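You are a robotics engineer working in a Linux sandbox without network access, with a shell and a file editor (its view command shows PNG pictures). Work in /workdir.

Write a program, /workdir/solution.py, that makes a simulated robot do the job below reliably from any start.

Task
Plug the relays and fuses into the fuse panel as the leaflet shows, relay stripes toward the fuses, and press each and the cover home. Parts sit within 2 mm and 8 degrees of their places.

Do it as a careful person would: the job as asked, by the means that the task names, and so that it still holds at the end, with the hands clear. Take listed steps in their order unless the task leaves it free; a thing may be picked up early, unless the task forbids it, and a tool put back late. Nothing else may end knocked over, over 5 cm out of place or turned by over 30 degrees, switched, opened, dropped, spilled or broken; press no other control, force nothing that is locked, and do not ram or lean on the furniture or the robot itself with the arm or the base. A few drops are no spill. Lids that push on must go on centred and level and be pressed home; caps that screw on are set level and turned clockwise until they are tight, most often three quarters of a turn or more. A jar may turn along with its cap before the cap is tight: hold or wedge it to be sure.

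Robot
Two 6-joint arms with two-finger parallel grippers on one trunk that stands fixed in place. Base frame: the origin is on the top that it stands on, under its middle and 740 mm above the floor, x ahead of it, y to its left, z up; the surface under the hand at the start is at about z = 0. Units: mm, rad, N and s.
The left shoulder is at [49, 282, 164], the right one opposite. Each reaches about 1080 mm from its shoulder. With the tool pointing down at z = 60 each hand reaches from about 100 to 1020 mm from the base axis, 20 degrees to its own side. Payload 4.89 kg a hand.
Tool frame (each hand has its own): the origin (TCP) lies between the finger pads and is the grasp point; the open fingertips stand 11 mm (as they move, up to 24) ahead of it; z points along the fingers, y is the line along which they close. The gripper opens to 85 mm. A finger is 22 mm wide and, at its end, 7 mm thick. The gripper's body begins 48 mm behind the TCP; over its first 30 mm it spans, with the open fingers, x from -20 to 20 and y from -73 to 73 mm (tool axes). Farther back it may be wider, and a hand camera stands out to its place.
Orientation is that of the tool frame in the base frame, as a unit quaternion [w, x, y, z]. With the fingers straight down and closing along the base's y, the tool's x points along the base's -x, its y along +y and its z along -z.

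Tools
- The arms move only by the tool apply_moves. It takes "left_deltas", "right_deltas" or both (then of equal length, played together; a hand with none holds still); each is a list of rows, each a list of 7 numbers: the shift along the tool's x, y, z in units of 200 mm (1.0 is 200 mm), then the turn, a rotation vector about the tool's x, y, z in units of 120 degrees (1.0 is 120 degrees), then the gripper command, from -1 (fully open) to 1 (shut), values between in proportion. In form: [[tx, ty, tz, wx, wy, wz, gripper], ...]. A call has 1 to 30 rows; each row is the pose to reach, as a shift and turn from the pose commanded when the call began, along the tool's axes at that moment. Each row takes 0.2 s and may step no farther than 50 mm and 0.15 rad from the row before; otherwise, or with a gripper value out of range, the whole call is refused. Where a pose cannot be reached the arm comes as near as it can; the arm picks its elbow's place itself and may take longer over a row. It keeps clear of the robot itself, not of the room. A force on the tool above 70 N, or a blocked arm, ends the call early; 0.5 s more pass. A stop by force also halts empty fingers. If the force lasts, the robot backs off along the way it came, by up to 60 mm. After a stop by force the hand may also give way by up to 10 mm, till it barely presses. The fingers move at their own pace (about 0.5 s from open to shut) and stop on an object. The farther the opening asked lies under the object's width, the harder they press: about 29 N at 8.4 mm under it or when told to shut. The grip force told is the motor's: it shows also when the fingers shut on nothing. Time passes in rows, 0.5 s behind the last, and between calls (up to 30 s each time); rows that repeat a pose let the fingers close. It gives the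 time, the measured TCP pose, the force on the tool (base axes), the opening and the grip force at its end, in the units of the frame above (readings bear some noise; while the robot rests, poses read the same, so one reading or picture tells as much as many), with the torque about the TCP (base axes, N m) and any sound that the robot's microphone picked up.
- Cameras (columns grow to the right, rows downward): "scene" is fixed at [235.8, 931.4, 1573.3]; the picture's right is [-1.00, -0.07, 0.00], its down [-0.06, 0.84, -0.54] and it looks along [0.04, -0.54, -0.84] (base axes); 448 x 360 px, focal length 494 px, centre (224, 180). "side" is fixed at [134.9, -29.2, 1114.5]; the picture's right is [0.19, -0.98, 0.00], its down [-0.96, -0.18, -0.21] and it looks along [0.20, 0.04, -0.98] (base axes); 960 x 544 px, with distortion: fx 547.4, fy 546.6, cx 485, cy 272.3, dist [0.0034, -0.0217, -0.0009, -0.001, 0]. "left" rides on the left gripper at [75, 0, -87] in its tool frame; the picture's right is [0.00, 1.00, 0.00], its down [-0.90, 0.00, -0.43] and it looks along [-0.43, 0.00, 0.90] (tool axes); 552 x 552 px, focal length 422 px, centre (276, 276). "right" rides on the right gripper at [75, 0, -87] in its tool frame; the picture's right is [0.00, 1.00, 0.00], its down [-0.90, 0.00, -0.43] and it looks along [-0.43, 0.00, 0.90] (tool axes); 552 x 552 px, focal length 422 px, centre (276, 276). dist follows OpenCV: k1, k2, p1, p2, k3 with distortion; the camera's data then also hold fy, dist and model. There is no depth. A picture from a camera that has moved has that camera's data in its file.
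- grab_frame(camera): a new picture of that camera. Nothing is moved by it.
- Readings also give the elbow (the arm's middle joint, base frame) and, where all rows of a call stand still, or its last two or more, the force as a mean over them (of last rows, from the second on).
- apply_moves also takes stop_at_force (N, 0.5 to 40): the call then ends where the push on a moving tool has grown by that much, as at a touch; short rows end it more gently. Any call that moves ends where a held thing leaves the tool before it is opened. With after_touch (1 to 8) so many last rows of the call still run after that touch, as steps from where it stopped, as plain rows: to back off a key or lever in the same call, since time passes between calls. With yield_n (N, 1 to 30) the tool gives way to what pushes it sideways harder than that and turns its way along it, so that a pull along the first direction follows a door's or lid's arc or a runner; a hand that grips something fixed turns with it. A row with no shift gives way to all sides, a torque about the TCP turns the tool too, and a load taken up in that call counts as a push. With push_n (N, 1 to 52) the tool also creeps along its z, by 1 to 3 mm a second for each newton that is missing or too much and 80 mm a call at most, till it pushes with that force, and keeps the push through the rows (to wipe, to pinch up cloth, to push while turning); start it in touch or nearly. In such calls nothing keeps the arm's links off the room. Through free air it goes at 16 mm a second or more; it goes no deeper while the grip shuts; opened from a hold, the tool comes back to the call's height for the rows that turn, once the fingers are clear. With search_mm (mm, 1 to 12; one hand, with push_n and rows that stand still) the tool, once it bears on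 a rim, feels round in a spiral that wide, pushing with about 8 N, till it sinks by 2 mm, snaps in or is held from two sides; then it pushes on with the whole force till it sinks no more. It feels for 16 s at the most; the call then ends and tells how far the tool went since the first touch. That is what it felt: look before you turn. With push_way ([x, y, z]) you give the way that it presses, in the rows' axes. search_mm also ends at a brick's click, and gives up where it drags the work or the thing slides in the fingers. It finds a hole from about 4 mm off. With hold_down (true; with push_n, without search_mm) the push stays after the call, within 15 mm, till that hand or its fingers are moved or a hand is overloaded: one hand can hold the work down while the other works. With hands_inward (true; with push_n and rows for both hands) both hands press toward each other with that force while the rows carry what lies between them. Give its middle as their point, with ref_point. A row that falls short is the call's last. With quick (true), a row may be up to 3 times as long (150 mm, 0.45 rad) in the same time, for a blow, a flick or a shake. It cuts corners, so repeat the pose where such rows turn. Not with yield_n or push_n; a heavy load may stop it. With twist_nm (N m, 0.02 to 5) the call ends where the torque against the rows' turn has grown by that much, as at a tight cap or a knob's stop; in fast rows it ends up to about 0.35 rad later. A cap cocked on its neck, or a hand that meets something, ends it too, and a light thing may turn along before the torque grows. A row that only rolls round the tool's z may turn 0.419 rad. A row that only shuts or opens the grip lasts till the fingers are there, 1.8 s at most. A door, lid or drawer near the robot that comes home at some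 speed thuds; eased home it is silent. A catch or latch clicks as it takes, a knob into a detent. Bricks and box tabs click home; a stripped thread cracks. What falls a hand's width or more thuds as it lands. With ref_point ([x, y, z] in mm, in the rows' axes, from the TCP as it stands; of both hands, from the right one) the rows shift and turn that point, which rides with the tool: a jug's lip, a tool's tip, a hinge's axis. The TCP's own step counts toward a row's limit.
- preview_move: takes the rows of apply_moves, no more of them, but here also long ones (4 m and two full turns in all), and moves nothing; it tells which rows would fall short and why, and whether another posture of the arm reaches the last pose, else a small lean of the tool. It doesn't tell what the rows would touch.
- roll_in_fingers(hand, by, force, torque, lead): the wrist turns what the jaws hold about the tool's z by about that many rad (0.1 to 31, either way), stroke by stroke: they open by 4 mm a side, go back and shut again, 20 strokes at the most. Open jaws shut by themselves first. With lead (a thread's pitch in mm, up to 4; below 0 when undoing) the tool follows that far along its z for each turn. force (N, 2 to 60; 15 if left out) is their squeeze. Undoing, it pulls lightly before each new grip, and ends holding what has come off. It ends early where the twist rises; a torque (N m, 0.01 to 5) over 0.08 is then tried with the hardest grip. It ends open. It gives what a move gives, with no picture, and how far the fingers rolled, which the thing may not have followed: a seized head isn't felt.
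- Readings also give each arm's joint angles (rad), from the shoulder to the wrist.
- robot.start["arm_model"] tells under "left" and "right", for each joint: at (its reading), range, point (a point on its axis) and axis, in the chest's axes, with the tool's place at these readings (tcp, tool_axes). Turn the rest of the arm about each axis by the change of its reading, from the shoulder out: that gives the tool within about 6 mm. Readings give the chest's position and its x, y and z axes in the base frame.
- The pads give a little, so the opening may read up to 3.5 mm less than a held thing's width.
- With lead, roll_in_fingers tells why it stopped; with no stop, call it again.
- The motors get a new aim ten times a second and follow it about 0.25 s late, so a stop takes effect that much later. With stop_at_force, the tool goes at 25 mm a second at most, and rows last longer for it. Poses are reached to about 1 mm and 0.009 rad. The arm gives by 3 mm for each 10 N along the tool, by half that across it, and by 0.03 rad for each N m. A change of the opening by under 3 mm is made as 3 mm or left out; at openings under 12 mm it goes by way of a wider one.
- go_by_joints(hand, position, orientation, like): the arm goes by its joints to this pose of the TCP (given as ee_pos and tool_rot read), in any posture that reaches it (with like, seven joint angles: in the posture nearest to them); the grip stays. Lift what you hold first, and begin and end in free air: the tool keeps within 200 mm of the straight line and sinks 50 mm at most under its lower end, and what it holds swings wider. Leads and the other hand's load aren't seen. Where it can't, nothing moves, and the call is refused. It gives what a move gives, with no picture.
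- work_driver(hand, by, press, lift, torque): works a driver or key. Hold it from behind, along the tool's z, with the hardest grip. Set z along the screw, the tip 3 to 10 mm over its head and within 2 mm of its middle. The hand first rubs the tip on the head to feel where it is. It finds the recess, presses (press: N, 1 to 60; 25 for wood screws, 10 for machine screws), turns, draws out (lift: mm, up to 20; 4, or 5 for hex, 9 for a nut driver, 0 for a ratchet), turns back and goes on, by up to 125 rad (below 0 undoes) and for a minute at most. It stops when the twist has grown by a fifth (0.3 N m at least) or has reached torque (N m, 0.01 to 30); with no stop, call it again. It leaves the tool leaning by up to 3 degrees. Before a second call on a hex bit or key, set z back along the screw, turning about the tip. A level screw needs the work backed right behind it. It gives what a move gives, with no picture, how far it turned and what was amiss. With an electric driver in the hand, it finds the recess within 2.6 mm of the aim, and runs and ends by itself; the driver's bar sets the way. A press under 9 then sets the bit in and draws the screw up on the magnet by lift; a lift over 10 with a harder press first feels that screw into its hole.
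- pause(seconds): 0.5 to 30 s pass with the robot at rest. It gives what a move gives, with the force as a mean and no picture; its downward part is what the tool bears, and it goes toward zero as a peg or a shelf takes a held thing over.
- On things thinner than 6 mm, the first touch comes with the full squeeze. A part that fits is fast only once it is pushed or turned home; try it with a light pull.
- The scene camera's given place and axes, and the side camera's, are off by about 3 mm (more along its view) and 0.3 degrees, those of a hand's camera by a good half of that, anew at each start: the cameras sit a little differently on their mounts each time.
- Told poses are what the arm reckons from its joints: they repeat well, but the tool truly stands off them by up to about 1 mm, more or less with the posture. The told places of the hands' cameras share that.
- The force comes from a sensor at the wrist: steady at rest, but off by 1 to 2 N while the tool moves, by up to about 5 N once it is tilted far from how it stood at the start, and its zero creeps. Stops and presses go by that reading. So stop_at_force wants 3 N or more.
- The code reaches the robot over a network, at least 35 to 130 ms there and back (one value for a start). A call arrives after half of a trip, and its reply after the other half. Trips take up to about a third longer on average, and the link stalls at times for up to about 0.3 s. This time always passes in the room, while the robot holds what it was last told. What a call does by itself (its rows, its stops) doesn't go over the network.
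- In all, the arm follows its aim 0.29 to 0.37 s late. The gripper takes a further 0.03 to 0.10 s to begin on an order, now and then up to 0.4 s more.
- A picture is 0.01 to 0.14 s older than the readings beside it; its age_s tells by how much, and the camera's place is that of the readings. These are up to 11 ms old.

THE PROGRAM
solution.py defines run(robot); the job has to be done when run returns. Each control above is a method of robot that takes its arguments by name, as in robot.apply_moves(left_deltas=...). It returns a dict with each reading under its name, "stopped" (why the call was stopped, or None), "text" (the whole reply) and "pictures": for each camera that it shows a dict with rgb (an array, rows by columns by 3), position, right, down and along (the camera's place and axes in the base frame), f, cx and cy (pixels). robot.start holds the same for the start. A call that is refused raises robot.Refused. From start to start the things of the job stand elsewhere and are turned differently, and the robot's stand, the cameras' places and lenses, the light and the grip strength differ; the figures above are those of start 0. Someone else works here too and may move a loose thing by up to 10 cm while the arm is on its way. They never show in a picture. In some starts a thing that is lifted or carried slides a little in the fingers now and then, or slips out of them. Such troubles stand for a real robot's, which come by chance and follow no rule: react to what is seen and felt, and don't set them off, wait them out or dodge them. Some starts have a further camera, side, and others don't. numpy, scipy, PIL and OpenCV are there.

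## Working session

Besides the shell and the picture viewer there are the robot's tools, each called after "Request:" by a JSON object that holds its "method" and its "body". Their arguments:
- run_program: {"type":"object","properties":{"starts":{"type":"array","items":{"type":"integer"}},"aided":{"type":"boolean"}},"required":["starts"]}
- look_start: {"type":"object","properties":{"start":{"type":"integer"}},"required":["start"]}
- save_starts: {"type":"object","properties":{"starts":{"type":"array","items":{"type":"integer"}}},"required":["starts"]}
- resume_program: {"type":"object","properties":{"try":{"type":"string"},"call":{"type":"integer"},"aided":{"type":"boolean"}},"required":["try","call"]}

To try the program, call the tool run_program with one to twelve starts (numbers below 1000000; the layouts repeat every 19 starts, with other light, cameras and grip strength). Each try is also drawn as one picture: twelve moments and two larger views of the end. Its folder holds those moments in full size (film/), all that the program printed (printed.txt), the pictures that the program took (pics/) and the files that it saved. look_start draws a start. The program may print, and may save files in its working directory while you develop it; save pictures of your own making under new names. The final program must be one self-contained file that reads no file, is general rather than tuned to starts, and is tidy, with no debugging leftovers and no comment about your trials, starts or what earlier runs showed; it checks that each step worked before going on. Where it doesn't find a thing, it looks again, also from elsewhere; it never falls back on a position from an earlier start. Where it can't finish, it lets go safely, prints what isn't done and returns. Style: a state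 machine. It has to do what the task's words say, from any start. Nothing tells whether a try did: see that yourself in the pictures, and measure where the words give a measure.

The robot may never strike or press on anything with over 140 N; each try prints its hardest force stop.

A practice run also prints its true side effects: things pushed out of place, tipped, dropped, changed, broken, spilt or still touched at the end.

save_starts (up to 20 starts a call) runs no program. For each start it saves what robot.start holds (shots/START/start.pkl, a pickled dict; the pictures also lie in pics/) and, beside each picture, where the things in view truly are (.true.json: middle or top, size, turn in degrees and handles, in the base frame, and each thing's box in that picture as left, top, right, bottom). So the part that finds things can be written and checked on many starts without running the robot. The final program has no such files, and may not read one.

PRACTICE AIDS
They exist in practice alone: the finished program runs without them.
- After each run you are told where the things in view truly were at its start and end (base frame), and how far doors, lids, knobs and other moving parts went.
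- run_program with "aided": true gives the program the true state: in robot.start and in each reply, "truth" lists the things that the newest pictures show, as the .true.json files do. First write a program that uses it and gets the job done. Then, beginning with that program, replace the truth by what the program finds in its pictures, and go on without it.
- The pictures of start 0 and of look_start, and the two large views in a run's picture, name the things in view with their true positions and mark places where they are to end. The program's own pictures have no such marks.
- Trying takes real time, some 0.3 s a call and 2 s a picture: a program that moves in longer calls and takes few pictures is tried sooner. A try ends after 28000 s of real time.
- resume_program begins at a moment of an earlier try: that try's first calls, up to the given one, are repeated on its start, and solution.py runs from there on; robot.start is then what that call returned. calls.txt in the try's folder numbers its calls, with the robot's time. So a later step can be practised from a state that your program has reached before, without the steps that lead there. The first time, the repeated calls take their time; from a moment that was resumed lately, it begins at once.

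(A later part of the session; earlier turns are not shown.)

Request:
{"method": "run_program", "body": {"starts": [0], "aided": true}}

```text
start 0: the program ran to its end; ended at 28 s after 25 calls; force stops 0; side effects: none; picture: runs/003_start0/film.png
truly, at the start (base frame, mm): black relay middle [465.0, 181.0, 14.0], turned -152.0 degrees; blue relay middle [427.0, 326.0, 14.0], turned 172.0 degrees; black relay middle [245.0, -14.0, 14.0], turned -23.0 degrees; white relay middle [342.0, 341.0, 14.0], turned -77.0 degrees; blue relay middle [450.0, -43.0, 14.0], turned -96.0 degrees; green fuse middle [578.0, -408.0, 4.0], turned 40.0 degrees; yellow fuse middle [463.0, -305.0, 4.0], turned 83.0 degrees; red fuse middle [490.0, -213.0, 4.0], turned 171.0 degrees; green fuse middle [228.0, -402.0, 4.0], turned 140.0 degrees; orange fuse middle [276.0, -193.0, 4.0], turned 7.0 degrees; blue fuse middle [286.0, -268.0, 4.0], turned -105.0 degrees; yellow fuse middle [467.0, -435.0, 4.0], turned -102.0 degrees; orange fuse middle [234.0, -111.0, 4.0], turned -159.0 degrees; fuse cover middle [514.0, -44.0, 14.0], turned -90.0 degrees; leaflet middle [665.0, -2.0, 133.0], turned -89.0 degrees; relay block middle [344.0, 224.0, 11.0], turned -91.0 degrees
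truly, at the end (base frame, mm): black relay middle [465.0, 181.0, 14.0], turned -152.0 degrees; blue relay middle [427.0, 326.0, 14.0], turned 172.0 degrees; black relay middle [245.0, -14.0, 14.0], turned -23.0 degrees; white relay middle [342.0, 341.0, 14.0], turned -77.0 degrees; blue relay middle [450.0, -43.0, 14.0], turned -96.0 degrees; green fuse middle [578.0, -408.0, 4.0], turned 40.0 degrees; yellow fuse middle [463.0, -305.0, 4.0], turned 83.0 degrees; red fuse middle [490.0, -213.0, 4.0], turned 171.0 degrees; green fuse middle [228.0, -402.0, 4.0], turned 140.0 degrees; orange fuse middle [276.0, -193.0, 4.0], turned 7.0 degrees; blue fuse middle [286.0, -268.0, 4.0], turned -105.0 degrees; yellow fuse middle [467.0, -435.0, 4.0], turned -102.0 degrees; orange fuse middle [234.0, -111.0, 4.0], turned -159.0 degrees; fuse cover middle [514.0, -44.0, 14.0], turned -90.0 degrees; leaflet middle [665.0, -2.0, 133.0], turned -89.0 degrees; fuse block middle [359.0, -319.0, 11.0], turned -95.0 degrees
_z': [-1.0, 9.0]}, {'name': 'blue fuse', 'centre': [286.0, -268.0, 4.0], 'size': [9.0, 29.0, 33.0], 'yaw': -105.0, 'tilt': 88, 'foot_top_z': [-1.0, 9.0]}, {'name': 'yellow fuse', 'centre': [467.0, -435.0, 4.0], 'size': [9.0, 29.0, 33.0], 'yaw': -102.0, 'tilt': 88, 'foot_top_z': [-1.0, 9.0]}, {'name': 'orange fuse', 'centre': [234.0, -111.0, 4.0], 'size': [9.0, 29.0, 33.0], 'yaw': -159.0, 'tilt': 88, 'foot_top_z': [-1.0, 9.0]}, {'name': 'fuse cover', 'centre': [514.0, -44.0, 14.0], 'size': [228.0, 42.0, 28.0], 'yaw': -90.0, 'tilt': 0, 'foot_top_z': [0.0, 28.0]}, {'name': 'leaflet', 'centre': [665.0, -2.0, 133.0], 'size': [420.0, 193.0, 265.0], 'yaw': -89.0, 'tilt': 0, 'foot_top_z': [0.0, 265.0]}, {'name': 'relay block', 'centre': [344.0, 224.0, 11.0], 'size': [170.0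, 120.0, 21.0], 'yaw': -91.0, 'tilt': 0, 'foot_top_z': [0.0, 21.0]}]}
left move [ 574.7 -100.   298.1] err [-0.38 -0.2  -0.89] [ 0.0026 -0.0054 -0.0036] F [-1.0, -0.2, -0.1] gap 85.3 None t 5.4 real 0.74 []
snap leaf2 0.62
left move [ 598.3 -120.   144.4] err [-0.22  0.4   0.25] [-0.0026  0.0008  0.0036] F [-1.0, -0.8, -0.2] gap 85.3 None t 7.3 real 0.70 []
snap leaf3 0.59
left move [598.3 100.  144.4] err [-0.02 -0.3  -0.15] [-0.0003  0.0008  0.002 ] F [-0.8, -1.2, 0.0] gap 85.3 None t 9.4 real 0.66 []
snap leaf4 0.50
left move [380.2 -30.  214.2] err [-0.04  0.3   1.01] [ 0.0054 -0.0036 -0.0033] F [1.1, 0.8, 0.1] gap 85.3 None t 11.8 real 0.78 []
snap panel 0.76
left move [380.2  30.  104.2] err [-1.04 -0.3  -0.39] [ 0.0015  0.0046 -0.0024] F [0.7, 0.8, 0.3] gap 85.3 None t 13.4 real 0.60 []
snap panel2 0.55
left move [ 380.2 -100.   104.2] err [ 0.96 -0.2   0.11] [-0.0067  0.0046 -0.0026] F [1.0, 1.0, 0.5] gap 85.3 None t 15.2 real 0.55 []
snap panel3 0.59
left move [262.8 -30.  137.6] err [-1.11 -0.2  -0.23] [ 0.0031 -0.008   0.0048] F [-0.7, -1.0, -0.4] gap 85.3 None t 17.7 real 0.83 []
snap panel4 0.71
left move [436.6 181.  123.7] err [-0.19  0.1  -1.08] [-0.004   0.0045 -0.0002] F [-0.7, -0.9, 0.0] gap 85.3 None t 20.3 real 0.74 []
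snap relay 0.52
left move [385.8 326.   88.1] err [-0.08 -0.4   1.03] [ 0.0024 -0.0037 -0.0015] F [-0.7, -1.1, 0.0] gap 85.3 None t 22.2 real 0.66 []
snap relay 0.63
left move [374.2 224.  129.2] err [ 0.76  0.1  -0.09] [-0.002   0.0046  0.0004] F [0.8, 1.3, 0.1] gap 85.3 None t 24.6 real 0.80 []
snap block 0.72
left move [475.6 -44.  141. ] err [ 0.31 -0.6   0.3 ] [ 0.0039 -0.0015  0.0022] F [-0.2, -0.1, -0.2] gap 85.3 None t 27.3 real 0.88 []
snap cover 0.55
```

```bash
cd /workdir; ls runs/003_start0 runs/003_start0/pics; cut -c1-600 runs/003_start0/printed.txt | head -40; cat runs/003_start0/calls.txt | head -5 | cut -c1-400
```

```text
runs/003_start0:
calls.txt
film
film.png
log.pkl
pics
printed.txt
solution.py

runs/003_start0/pics:
000_left.json
000_left.png
000_right.json
000_right.png
000_scene.json
000_scene.png
000_side.json
000_side.png
003_left.json
003_left.png
006_left.json
006_left.png
008_left.json
008_left.png
010_left.json
010_left.png
013_left.json
013_left.png
015_left.json
015_left.png
017_left.json
017_left.png
020_left.json
020_left.png
022_left.json
022_left.png
024_left.json
024_left.png
027_left.json
027_left.png
029_left.json
029_left.png
['Refused', '_answer', '_n', 'start']
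left move [500 200 330] err [ 0.3 -0.5  0. ] [0.002 0.    0.002] F [0.6, -0.4, -0.2] gap 85.3 None t 1.7 real 0.73 []
time: 1.7
left_ee_pos: [500.3, 199.5, 330.0]
left_tool_rot: [0.0, -0.001, 1.0, 0.001]
left_force: [0.6, -0.4, -0.2]
left_ft_torque: [0.06, 0.07, 0.0]
left_finger_gap: 85.3
left_grasp_force: 0.1
left_joint angles: [0.19, -0.042, 0.0, 1.655, 1.613, 1.573, 0.19]
left_elbow: [40.9, 415.9, 589.1]
right_ee_pos: [583.5, -349.4, 337.4]
right_tool_rot: [0.0, 0.0, 1.0, 0.0]
right_force: [0.1, 0.2, 0.0]
right_ft_torque: [-0.03, 0.01, -0.03]
right_finger_gap: 85.3
right_grasp_force: 0.0
right_joint angles: [-0.122, 0.045, 0.0, 1.55, 1.593, 1.571, -0.124]
right_elbow: [80.1, -415.1, 588.9]
left joints allow a turn about the tool's z of: [3.142, -2.793]
chest position: [-0.1, -0.1, 164.1]
chest axes: [[1.0, 0.0001, 0.0], [-0.0001, 1.0, 0.0], [0.0, 0.0, 1.0]]
left move [574.7 100.  298.1] err [-0.28  0.    0.61] [-0.0039  0.0028 -0.0007] F [-1.1, 0.0, -0.2] gap 85.3 None t 3.3 real 0.61 []
snap leaf1 0.88
{'stopped': None, 'text': 'taken', 'taken': '', 'truth': [{'name': 'black relay', 'centre': [465.0, 181.0, 14.0], 'size': [28.0, 28.0, 38.0], 'yaw': -152.0, 'tilt': 90, 'foot_top_z': [0.0, 29.0]}, {'name': 'blue relay', 'centre': [427.0, 326.0, 14.0], 'size': [28.0, 28.0, 38.0], 'yaw': 172.0, 'tilt': 90, 'foot_top_z': [0.0, 29.0]}, {'name': 'black relay', 'centre': [245.0, -14.0, 14.0], 'size': [28.0, 28.0, 38.0], 'yaw': -23.0, 'tilt': 90, 'foot_top_z': [0.0, 29.0]}, {'name': 'white relay', 'centre': [342.0, 341.0, 14.0], 'size': [28.0, 28.0, 38.0], 'yaw': -77.0, 'tilt': 90, 'foot_top_z': [0.0
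left move [ 574.7 -100.   298.1] err [-0.38 -0.2  -0.89] [ 0.0026 -0.0054 -0.0036] F [-1.0, -0.2, -0.1] gap 85.3 None t 5.4 real 0.74 []
snap leaf2 0.62
left move [ 598.3 -120.   144.4] err [-0.22  0.4   0.25] [-0.0026  0.0008  0.0036] F [-1.0, -0.8, -0.2] gap 85.3 None t 7.3 real 0.70 []
snap leaf3 0.59
left move [598.3 100.  144.4] err [-0.02 -0.3  -0.15] [-0.0003  0.0008  0.002 ] F [-0.8, -1.2, 0.0] gap 85.3 None t 9.4 real 0.66 []
snap leaf4 0.50
left move [380.2 -30.  214.2] err [-0.04  0.3   1.01] [ 0.0054 -0.0036 -0.0033] F [1.1, 0.8, 0.1] gap 85.3 None t 11.8 real 0.78 []
snap panel 0.76
left move [380.2  30.  104.2] err [-1.04 -0.3  -0.39] [ 0.0015  0.0046 -0.0024] F [0.7, 0.8, 0.3] gap 85.3 None t 13.4 real 0.60 []
snap panel2 0.55
left move [ 380.2 -100.   104.2] err [ 0.96 -0.2   0.11] [-0.0067  0.0046 -0.0026] F [1.0, 1.0, 0.5] gap 85.3 None t 15.2 real 0.55 []
snap panel3 0.59
left move [262.8 -30.  137.6] err [-1.11 -0.2  -0.23] [ 0.0031 -0.008   0.0048] F [-0.7, -1.0, -0.4] gap 85.3 None t 17.7 real 0.83 []
snap panel4 0.71
left move [436.6 181.  123.7] err [-0.19  0.1  -1.08] [-0.004   0.0045 -0.0002] F [-0.7, -0.9, 0.0] gap 85.3 None t 20.3 real 0.74 []
1 1.7 s apply_moves
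2 3.3 s apply_moves
3 3.4 s grab_frame
4 5.4 s apply_moves
5 5.5 s grab_frame
```

```bash
cd /workdir; cat > dev/mont.py <<'EOF'
import sys,pickle,cv2,numpy as np
def mont(ims,cols,out,scale=1.0):
    ims=[cv2.resize(i,None,fx=scale,fy=scale,interpolation=cv2.INTER_CUBIC if scale>1 else cv2.INTER_AREA) if scale!=1 else i for i in ims]
    h=max(i.shape[0] for i in ims); w=max(i.shape[1] for i in ims)
    rows=(len(ims)+cols-1)//cols
    M=np.zeros((rows*h,cols*w,3),np.uint8)
    for k,i in enumerate(ims):
        if i.ndim==2: i=np.dstack([i]*3)
        M[k//cols*h:k//cols*h+i.shape[0],k%cols*w:k%cols*w+i.shape[1]]=i
    cv2.imwrite(out,M[...,::-1])
if __name__=='__main__':
    L=pickle.load(open(sys.argv[1],'rb'))
    idx=eval(sys.argv[2]); cols=int(sys.argv[3]); sc=float(sys.argv[4])
    rot=len(sys.argv)>5
    ims=[]
    for i in idx:
        im=L[i]['pic']['rgb']
        im=np.ascontiguousarray(im[::-1,::-1] if rot else im).copy()
        cv2.putText(im,f"{i} {L[i]['tag']}",(3,14),0,0.5,(255,255,0),1)
        ims.append(im)
    mont(ims,cols,'/workdir/work/m.png',sc)
EOF
python3 dev/mont.py runs/003_start0/log.pkl "range(4)" 2 1.7 r; cp work/m.png work/m1.png;  python3 dev/mont.py runs/003_start0/log.pkl "range(4,8)" 2 1.7 r; cp work/m.png work/m2.png; python3 dev/mont.py runs/003_start0/log.pkl "range(8,12)" 2 1.7 r
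```

```text
(no output)
```

View /workdir/work/m1.png

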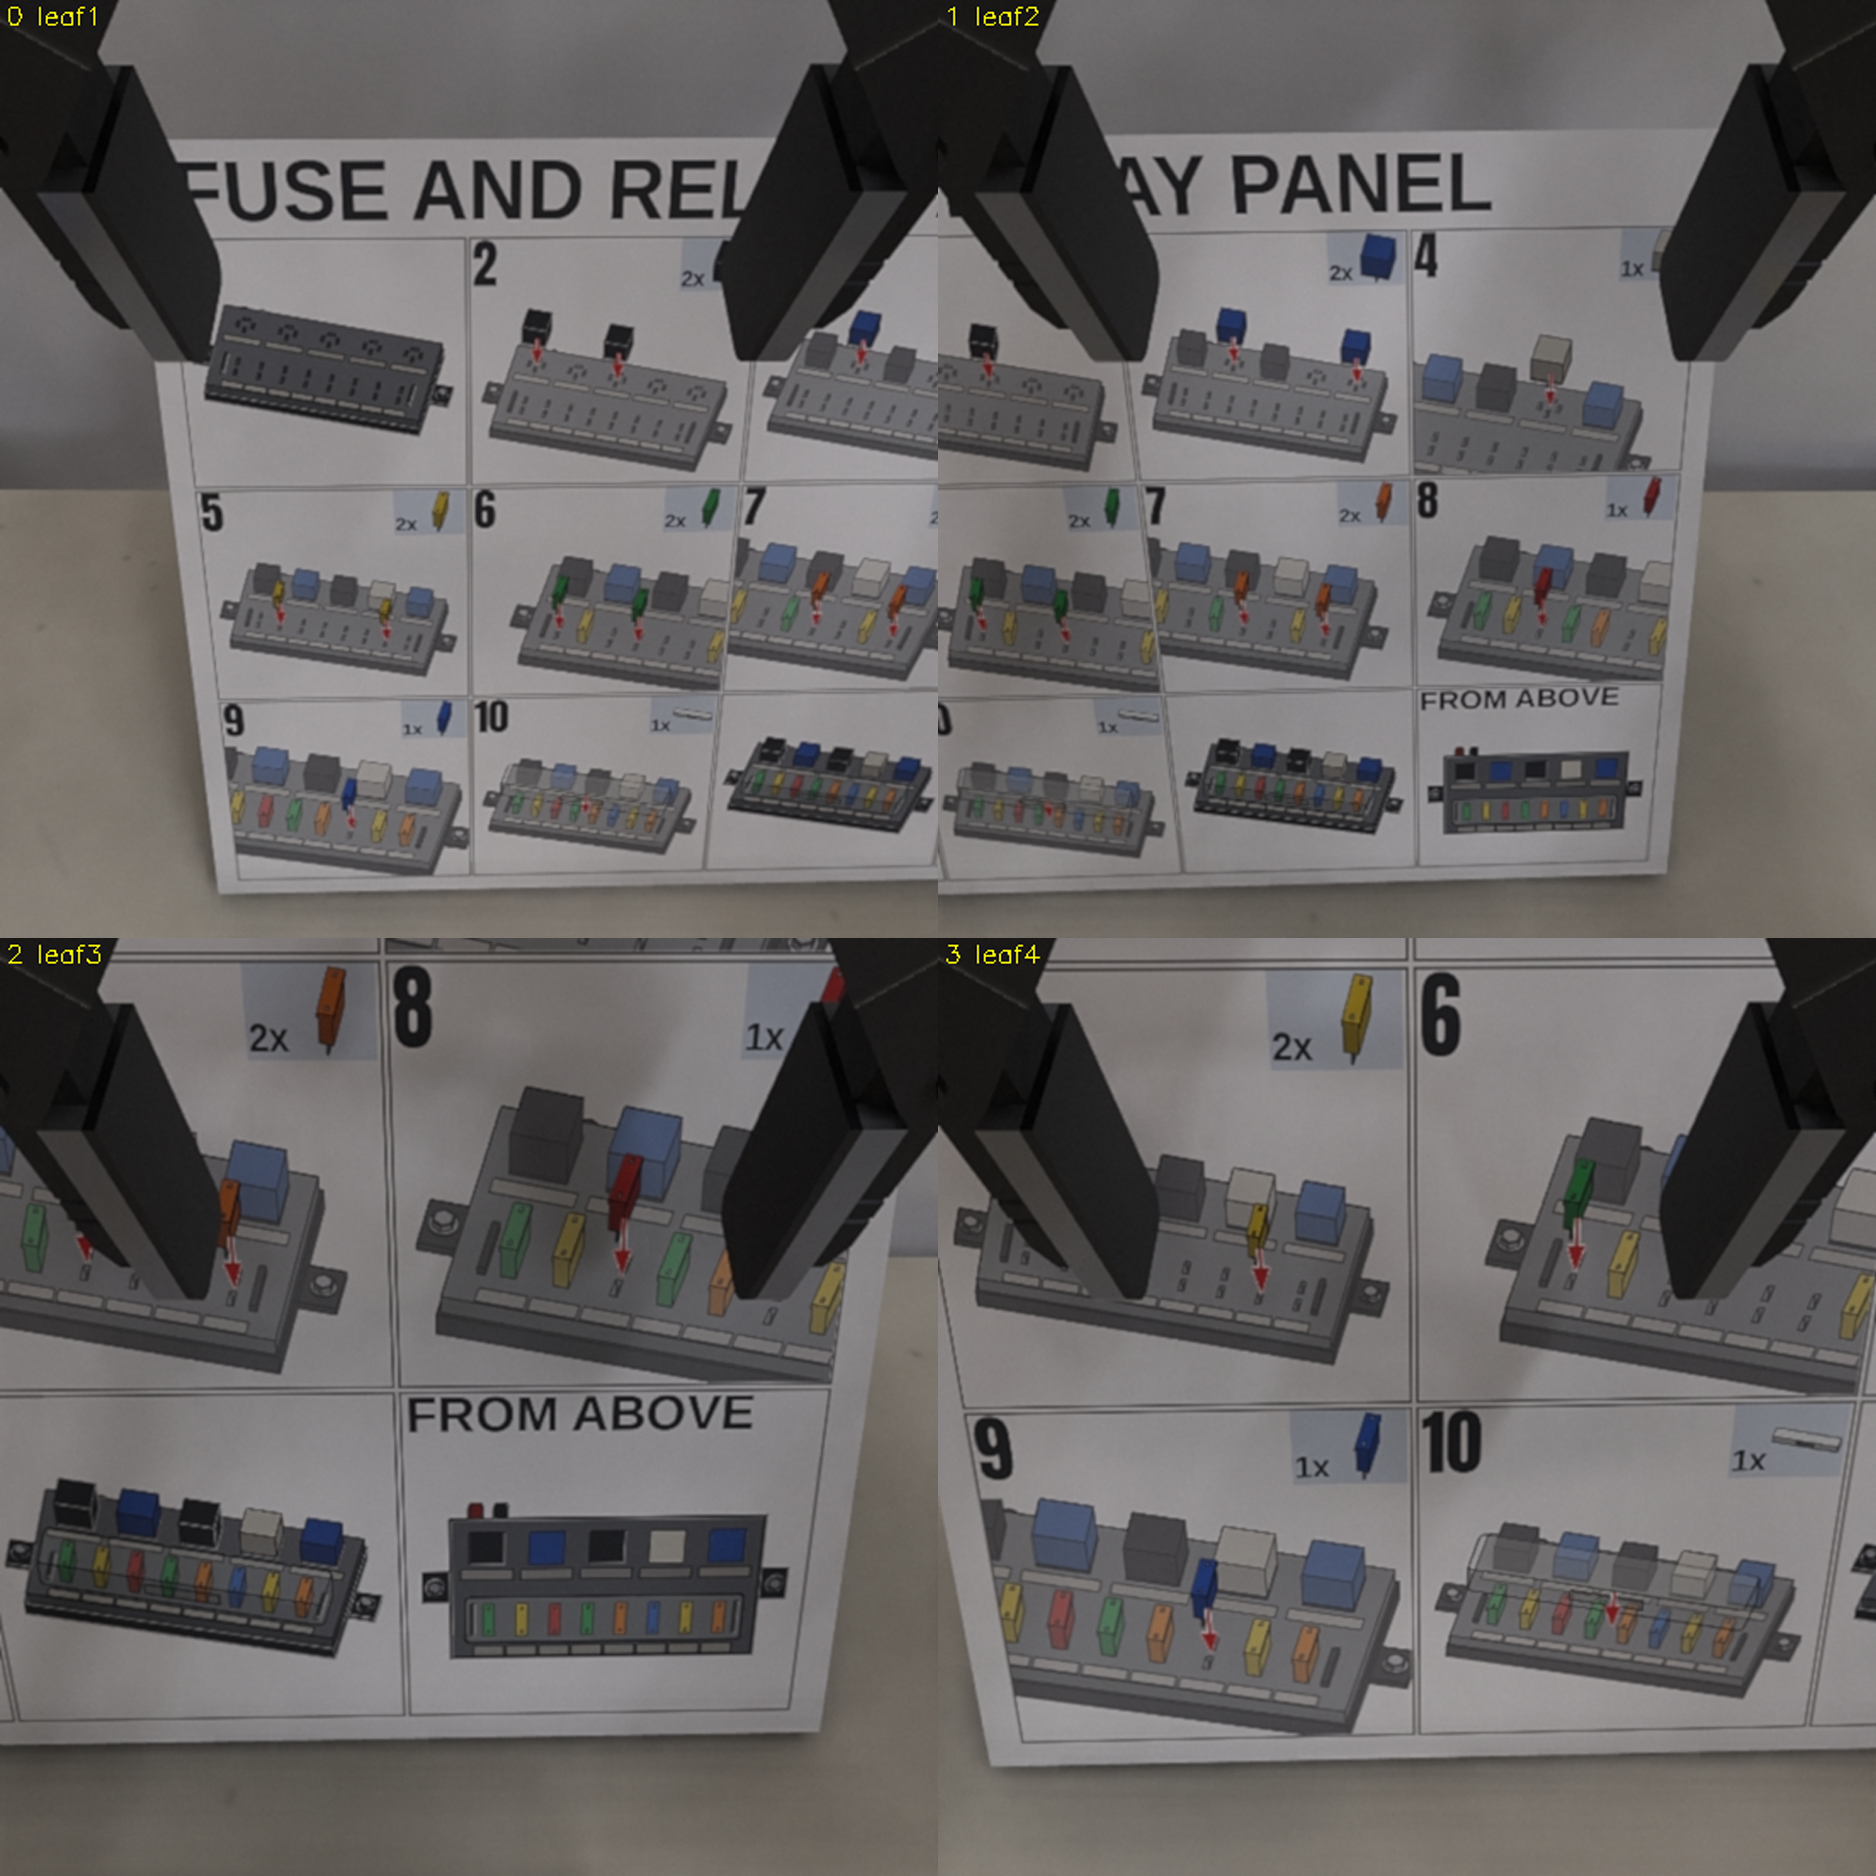

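View /workdir/work/m2.png

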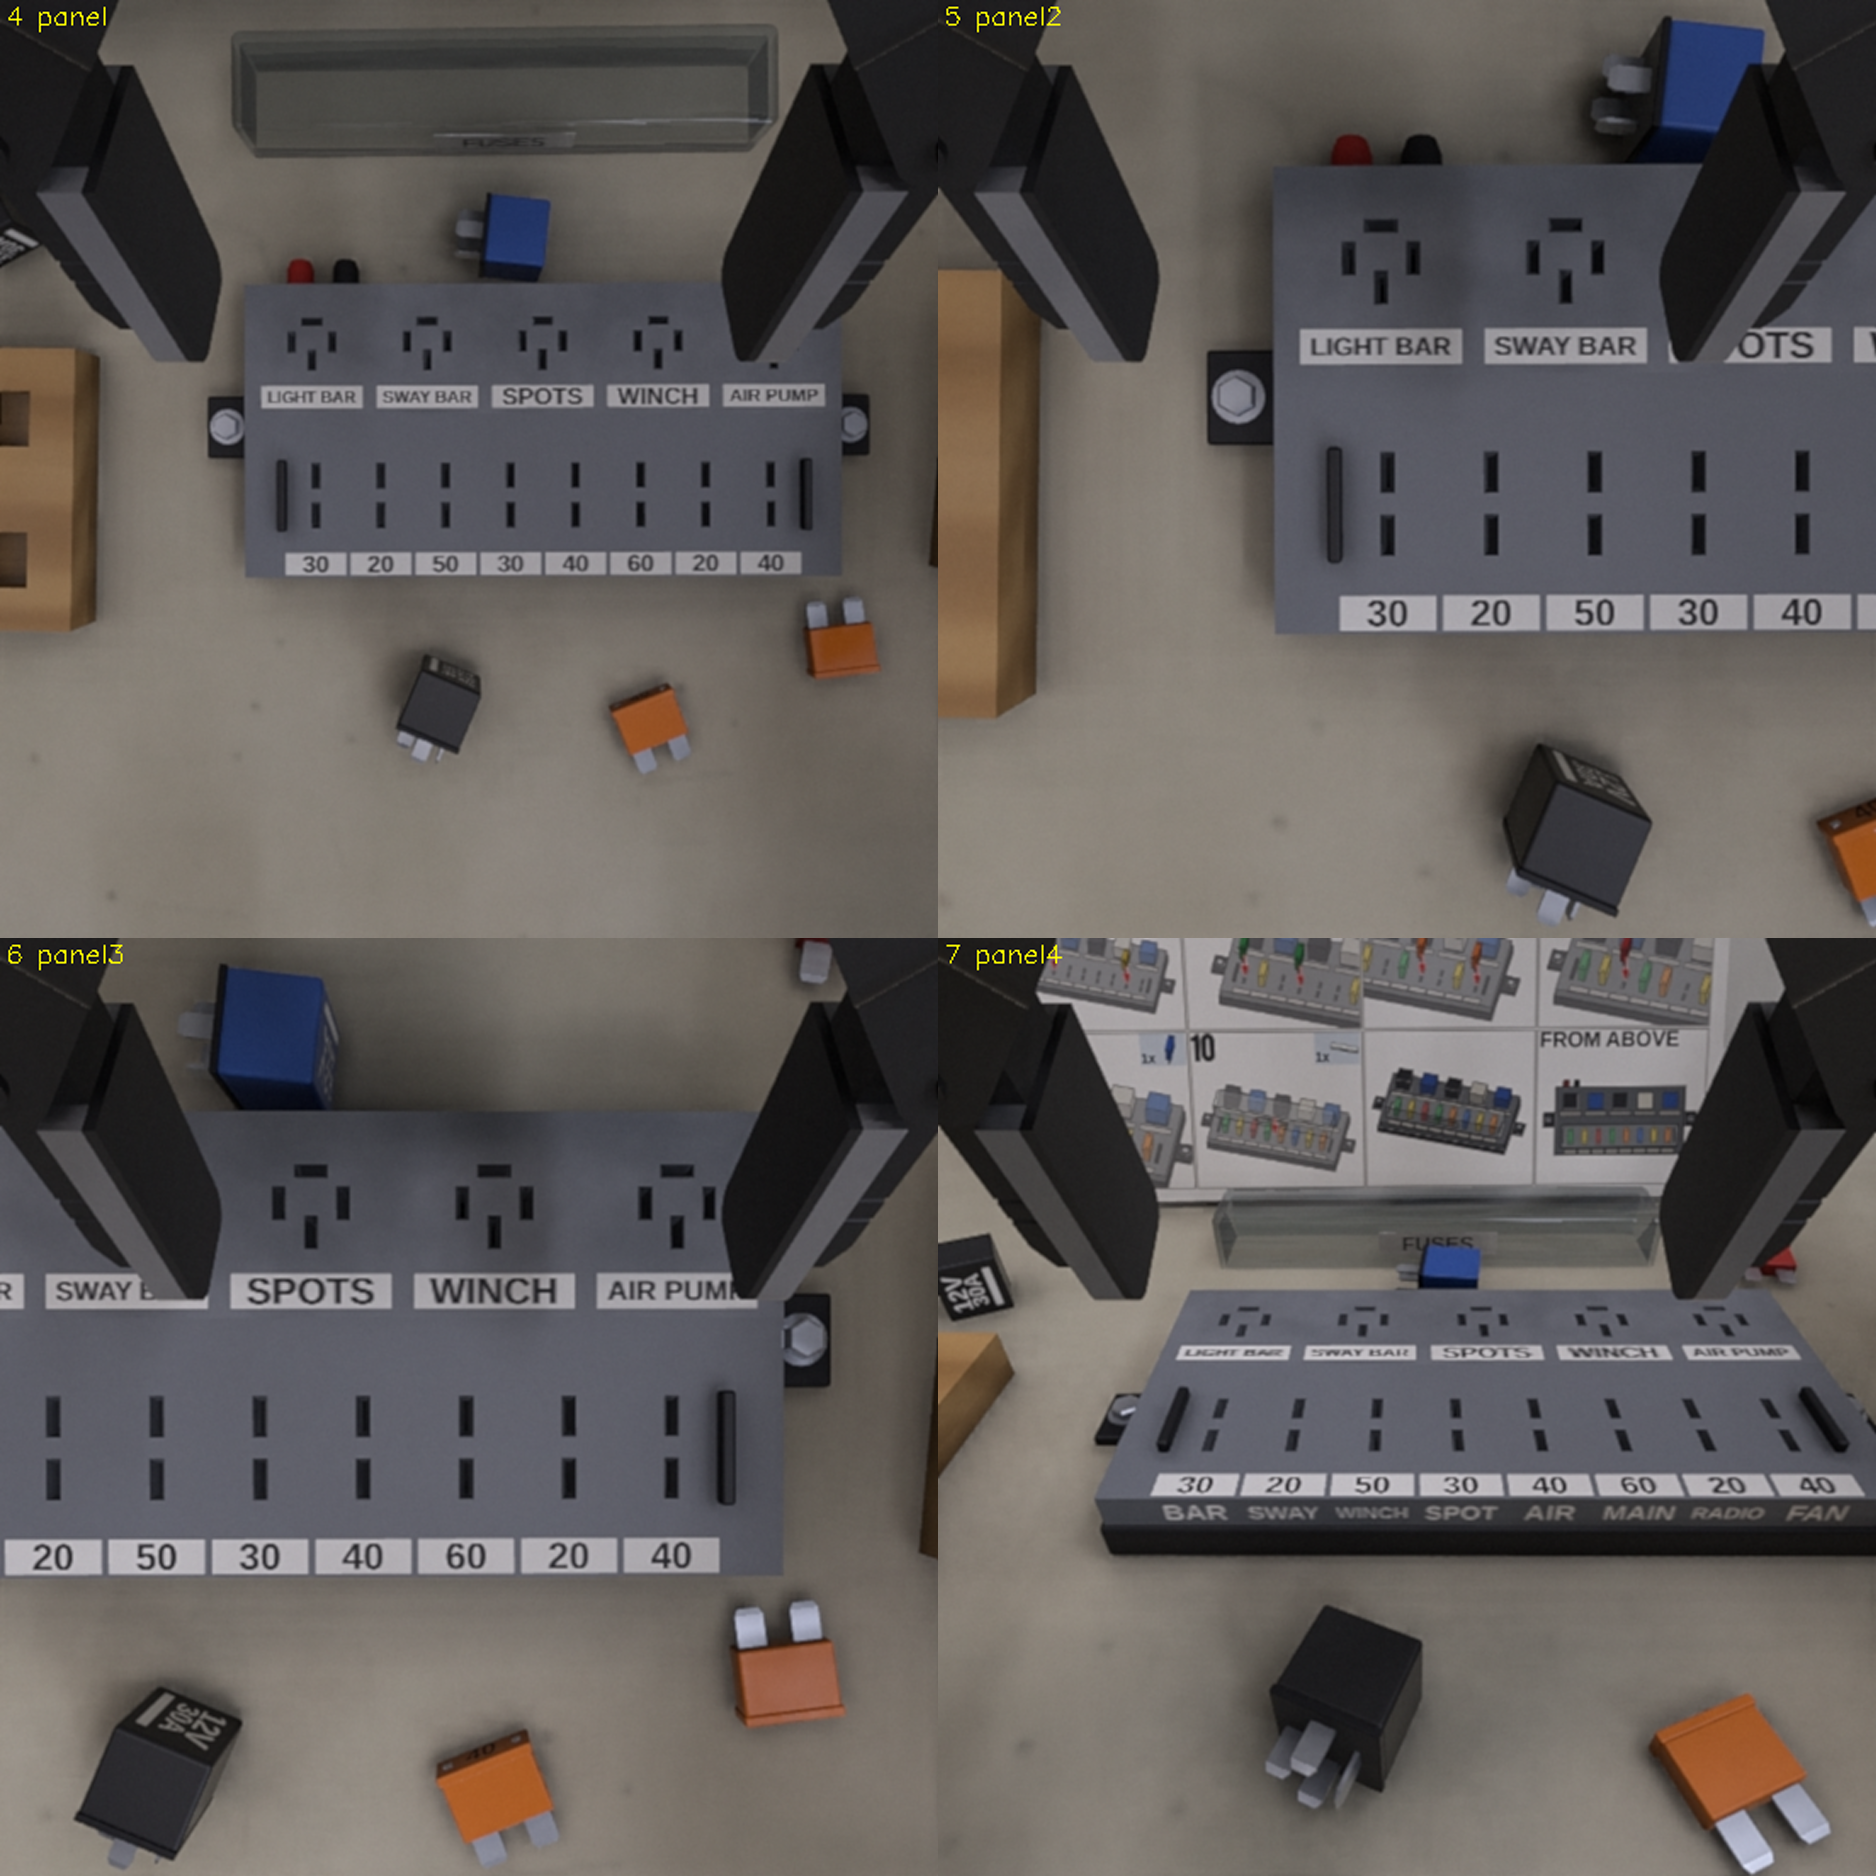

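View /workdir/work/m.png

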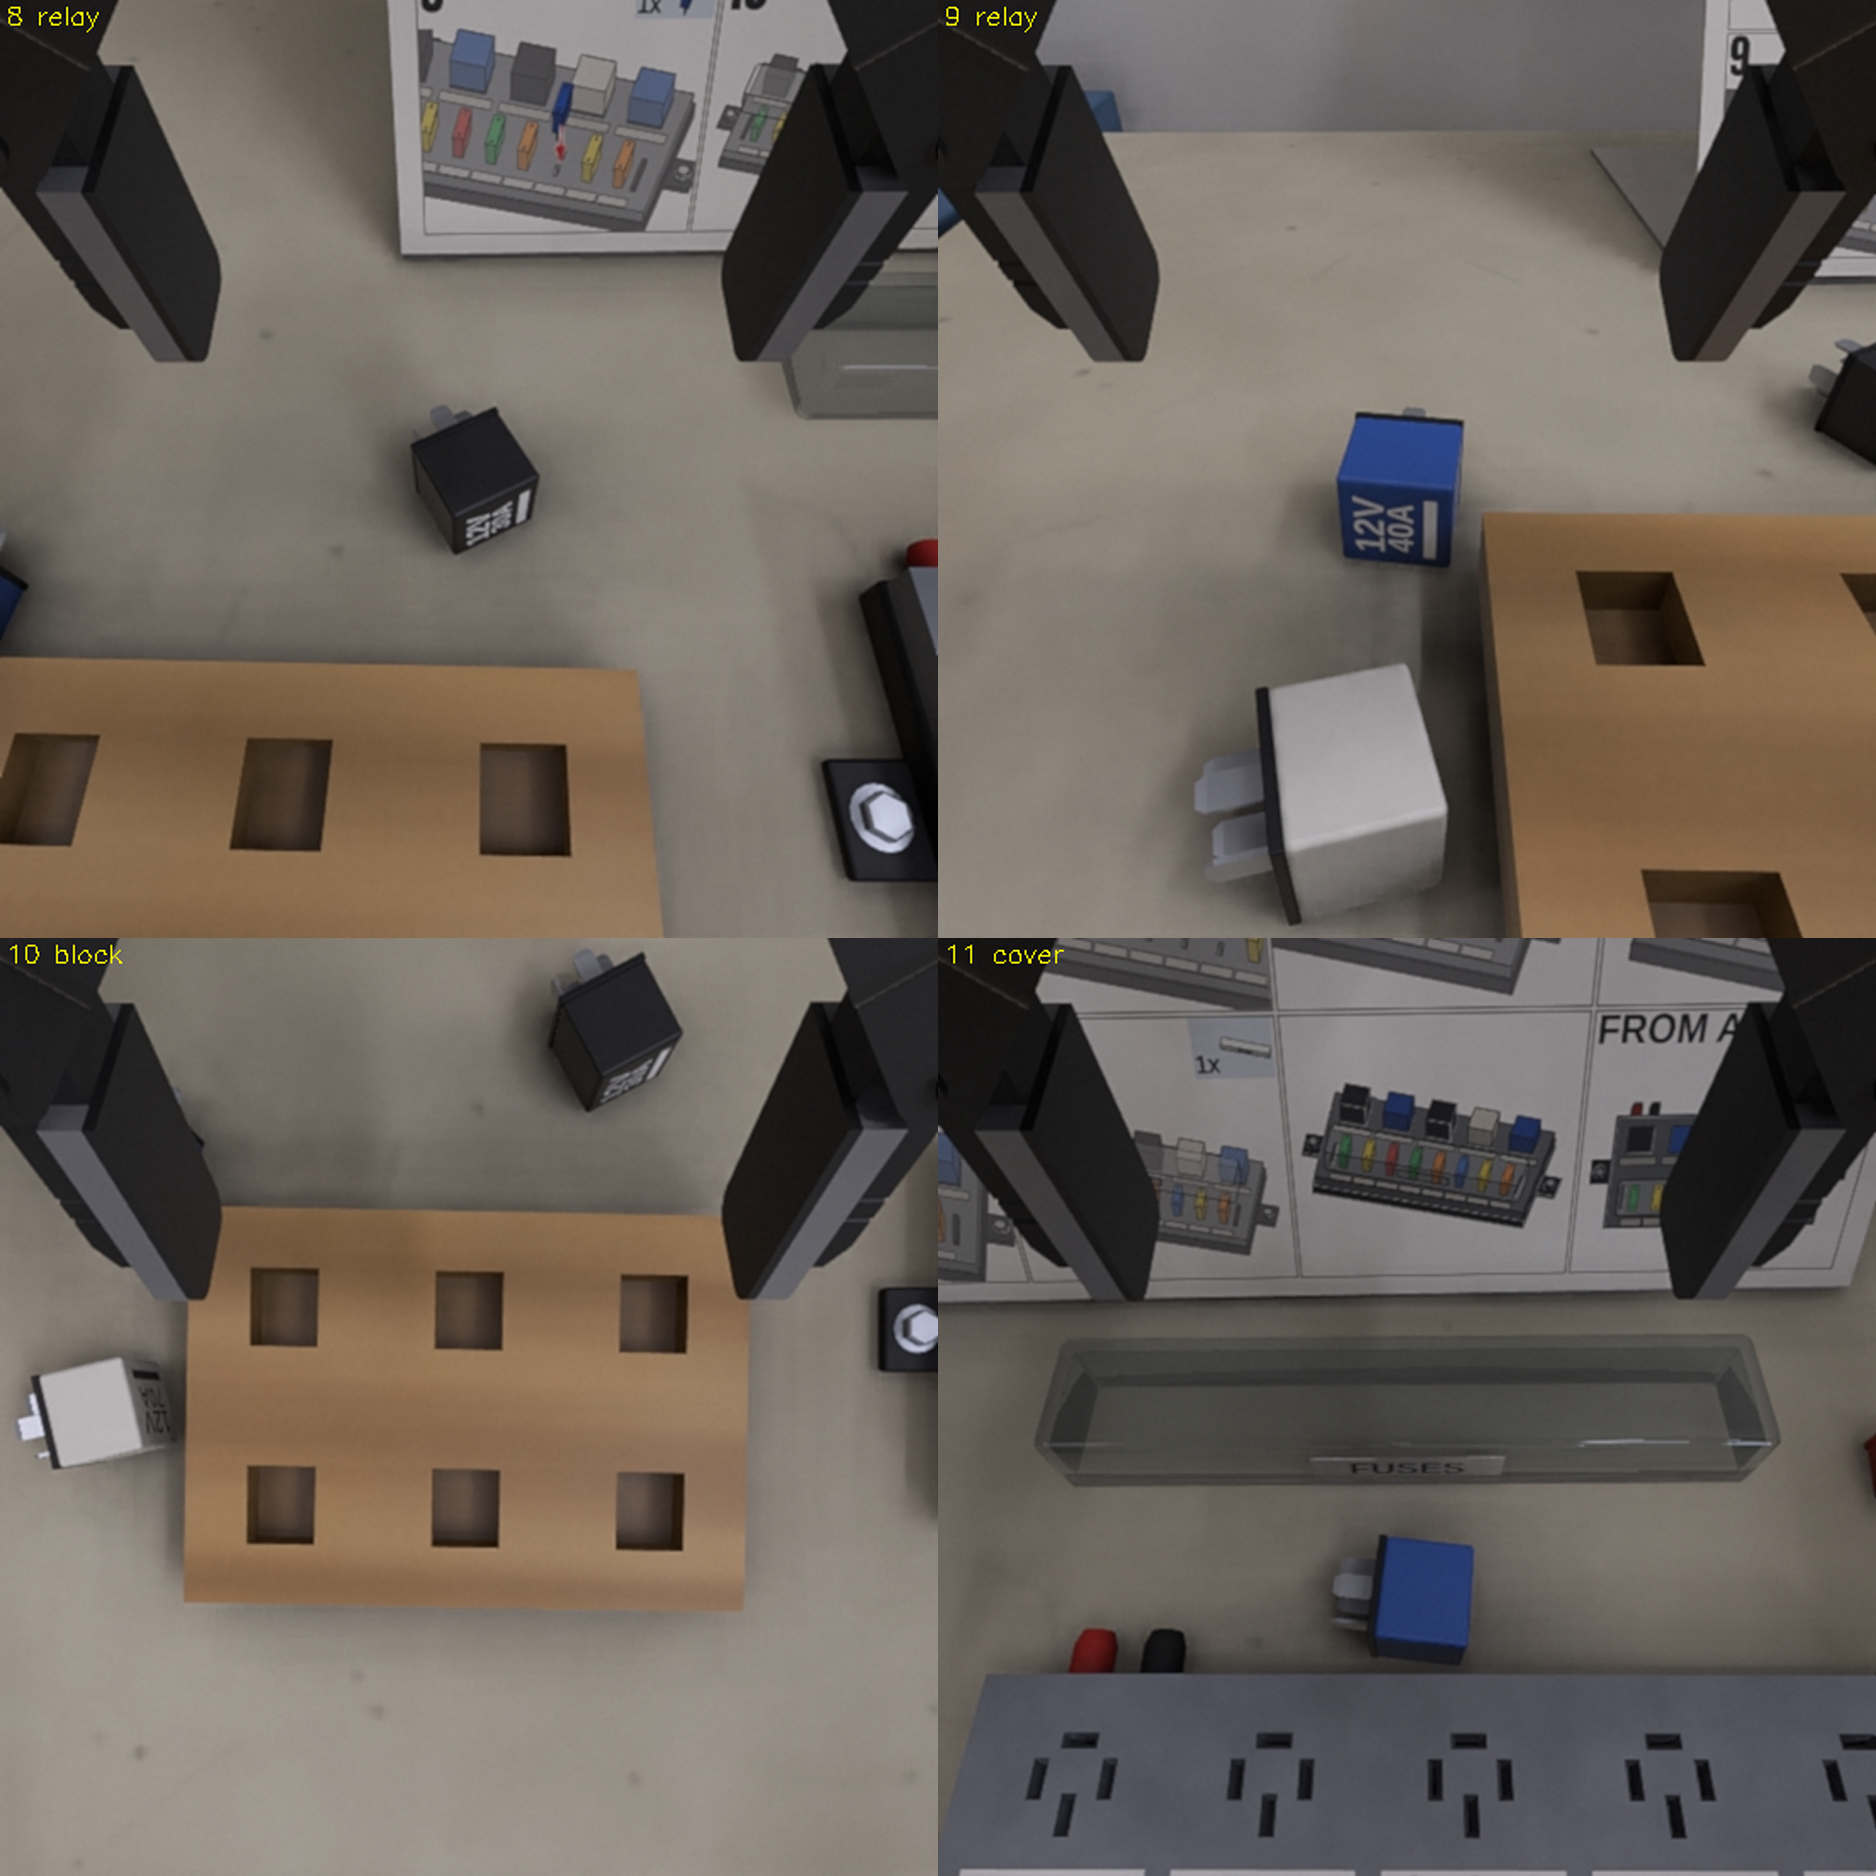

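```bash
cd /workdir; cat > dev/geo.py <<'EOF'
import pickle,cv2,numpy as np
def camR(p): return np.array([p['right'],p['down'],p['along']],float).T
def proj(p,P):
    q=(np.asarray(P,float)-p['position'])@camR(p)
    return np.stack([p['cx']+p['f']*q[...,0]/q[...,2],p['cy']+p['f']*q[...,1]/q[...,2]],-1)
def back(p,uv,z):
    uv=np.asarray(uv,float)
    d=np.stack([(uv[...,0]-p['cx'])/p['f'],(uv[...,1]-p['cy'])/p['f'],np.ones(uv.shape[:-1])],-1)@camR(p).T
    return p['position']+d*((z-p['position'][2])/d[...,2])[...,None]
def ortho(p,z,x0,x1,y0,y1,s):
    xs=np.arange(x1,x0,-1/s); ys=np.arange(y1,y0,-1/s)
    X,Y=np.meshgrid(xs,ys,indexing='ij')
    uv=proj(p,np.stack([X,Y,np.full_like(X,z)],-1)).astype(np.float32)-0.5
    return cv2.remap(p['rgb'],uv[...,0],uv[...,1],cv2.INTER_CUBIC)
EOF
cat > work/t1.py <<'EOF'
import sys; sys.path.insert(0,'/workdir/dev')
from geo import *
from scipy.spatial import cKDTree
L=pickle.load(open('runs/003_start0/log.pkl','rb'))
def slots(p):
    g=cv2.cvtColor(p['rgb'],cv2.COLOR_RGB2GRAY).astype(np.float32)
    bg=cv2.medianBlur(g.astype(np.uint8),31).astype(np.float32)
    m=(g<0.72*bg).astype(np.uint8)
    n,lab,st,c=cv2.connectedComponentsWithStats(m)
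    out=[]
    for i in range(1,n):
        if 15<st[i,4]<400 and st[i,4]>0.55*st[i,2]*st[i,3]:
            out.append(c[i]+0.5)
    return np.array(out)
S={i:slots(L[i]['pic']) for i in (4,5,6,7,11)}
for z in range(20,32):
    P={i:back(L[i]['pic'],S[i],z)[:,:2] for i in S}
    t=cKDTree(P[4]); r=[]
    for i in (5,6,7,11):
        d,j=t.query(P[i]); ok=d<3
        r.append((ok.sum(),np.round((P[i][ok]-P[4][j[ok]]).mean(0),2).tolist() if ok.any() else None))
    print(z,r)
P=back(L[4]['pic'],S[4],25)
print(np.round(P[np.lexsort((P[:,1],np.round(P[:,0]/5)))][:,:2],1).tolist())
EOF
python3 work/t1.py
```

```text
20 [(np.int64(15), [0.39, -2.21]), (np.int64(17), [0.33, 2.11]), (np.int64(0), None), (np.int64(17), [-1.47, 0.34])]
21 [(np.int64(16), [0.29, -2.0]), (np.int64(19), [0.29, 1.97]), (np.int64(0), None), (np.int64(17), [-1.35, 0.29])]
22 [(np.int64(18), [0.21, -1.86]), (np.int64(22), [0.19, 1.85]), (np.int64(0), None), (np.int64(17), [-1.22, 0.23])]
23 [(np.int64(18), [0.17, -1.59]), (np.int64(22), [0.17, 1.57]), (np.int64(0), None), (np.int64(17), [-1.1, 0.18])]
24 [(np.int64(18), [0.13, -1.32]), (np.int64(22), [0.15, 1.29]), (np.int64(0), None), (np.int64(17), [-0.98, 0.12])]
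25 [(np.int64(18), [0.1, -1.05]), (np.int64(22), [0.13, 1.02]), (np.int64(29), [2.48, -0.62]), (np.int64(17), [-0.85, 0.06])]
26 [(np.int64(18), [0.06, -0.78]), (np.int64(22), [0.11, 0.74]), (np.int64(30), [1.2, -0.61]), (np.int64(17), [-0.73, 0.01])]
27 [(np.int64(18), [0.02, -0.52]), (np.int64(22), [0.1, 0.46]), (np.int64(31), [0.02, -0.58]), (np.int64(17), [-0.61, -0.05])]
28 [(np.int64(18), [-0.01, -0.25]), (np.int64(22), [0.08, 0.18]), (np.int64(31), [-1.27, -0.54]), (np.int64(17), [-0.48, -0.11])]
29 [(np.int64(18), [-0.05, 0.02]), (np.int64(22), [0.06, -0.1]), (np.int64(29), [-2.41, -0.55]), (np.int64(17), [-0.36, -0.16])]
30 [(np.int64(18), [-0.09, 0.29]), (np.int64(23), [0.17, -0.36]), (np.int64(2), [-0.96, -0.89]), (np.int64(17), [-0.24, -0.22])]
31 [(np.int64(18), [-0.12, 0.56]), (np.int64(23), [0.14, -0.63]), (np.int64(1), [-2.48, 1.16]), (np.int64(17), [-0.12, -0.27])]
[[289.0, -181.6], [304.9, 163.6], [313.7, -222.3], [331.6, -154.4], [331.7, -127.0], [331.8, -99.8], [332.0, -72.4], [332.1, -45.3], [331.9, -18.1], [332.0, 9.4], [331.8, 36.6], [340.1, -169.0], [340.1, 50.9], [346.7, -224.2], [348.1, -154.4], [348.3, -127.0], [348.4, -99.8], [348.4, -72.5], [348.5, -45.4], [348.6, -17.9], [348.7, 9.3], [348.7, 36.6], [363.8, 162.5], [377.7, 169.2], [394.0, -156.0], [397.1, -107.6], [397.0, -59.1], [397.1, -10.6], [397.2, 38.1], [400.9, -144.3], [404.6, -115.8], [404.7, -99.1], [404.9, -67.5], [405.1, -50.7], [404.8, -19.2], [404.8, -2.0], [404.9, 29.5], [404.8, 46.6], [413.2, -107.6], [413.5, -59.2], [413.6, -10.4], [413.3, 38.0], [461.5, -59.9], [483.1, -224.6], [487.9, -46.8], [494.2, -148.9], [498.9, -149.9], [500.4, 64.3]]
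```

Request:
{"method": "save_starts", "body": {"starts": [19,20,21,22,23,24,25,26,27,28,29,30,31,32,33,34,35,36,37,1000]}}

```text
shots/19: start.pkl, pics/000_scene.true.json, pics/000_right.true.json, pics/000_left.true.json, pics/000_side.true.json
shots/20: start.pkl, pics/000_scene.true.json, pics/000_right.true.json, pics/000_left.true.json, pics/000_side.true.json
shots/21: start.pkl, pics/000_scene.true.json, pics/000_right.true.json, pics/000_left.true.json, pics/000_side.true.json
shots/22: start.pkl, pics/000_scene.true.json, pics/000_right.true.json, pics/000_left.true.json, pics/000_side.true.json
shots/23: start.pkl, pics/000_scene.true.json, pics/000_right.true.json, pics/000_left.true.json, pics/000_side.true.json
shots/24: start.pkl, pics/000_scene.true.json, pics/000_right.true.json, pics/000_left.true.json, pics/000_side.true.json
shots/25: start.pkl, pics/000_scene.true.json, pics/000_right.true.json, pics/000_left.true.json, pics/000_side.true.json
shots/26: start.pkl, pics/000_scene.true.json, pics/000_right.true.json, pics/000_left.true.json, pics/000_side.true.json
shots/27: start.pkl, pics/000_scene.true.json, pics/000_right.true.json, pics/000_left.true.json, pics/000_side.true.json
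shots/28: start.pkl, pics/000_scene.true.json, pics/000_right.true.json, pics/000_left.true.json, pics/000_side.true.json
shots/29: start.pkl, pics/000_scene.true.json, pics/000_right.true.json, pics/000_left.true.json, pics/000_side.true.json
shots/30: start.pkl, pics/000_scene.true.json, pics/000_right.true.json, pics/000_left.true.json, pics/000_side.true.json
shots/31: start.pkl, pics/000_scene.true.json, pics/000_right.true.json, pics/000_left.true.json, pics/000_side.true.json
shots/32: start.pkl, pics/000_scene.true.json, pics/000_right.true.json, pics/000_left.true.json, pics/000_side.true.json
shots/33: start.pkl, pics/000_scene.true.json, pics/000_right.true.json, pics/000_left.true.json, pics/000_side.true.json
shots/34: start.pkl, pics/000_scene.true.json, pics/000_right.true.json, pics/000_left.true.json, pics/000_side.true.json
shots/35: start.pkl, pics/000_scene.true.json, pics/000_right.true.json, pics/000_left.true.json, pics/000_side.true.json
shots/36: start.pkl, pics/000_scene.true.json, pics/000_right.true.json, pics/000_left.true.json, pics/000_side.true.json
shots/37: start.pkl, pics/000_scene.true.json, pics/000_right.true.json, pics/000_left.true.json, pics/000_side.true.json
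shots/1000: start.pkl, pics/000_scene.true.json, pics/000_right.true.json, pics/000_left.true.json, pics/000_side.true.json
```

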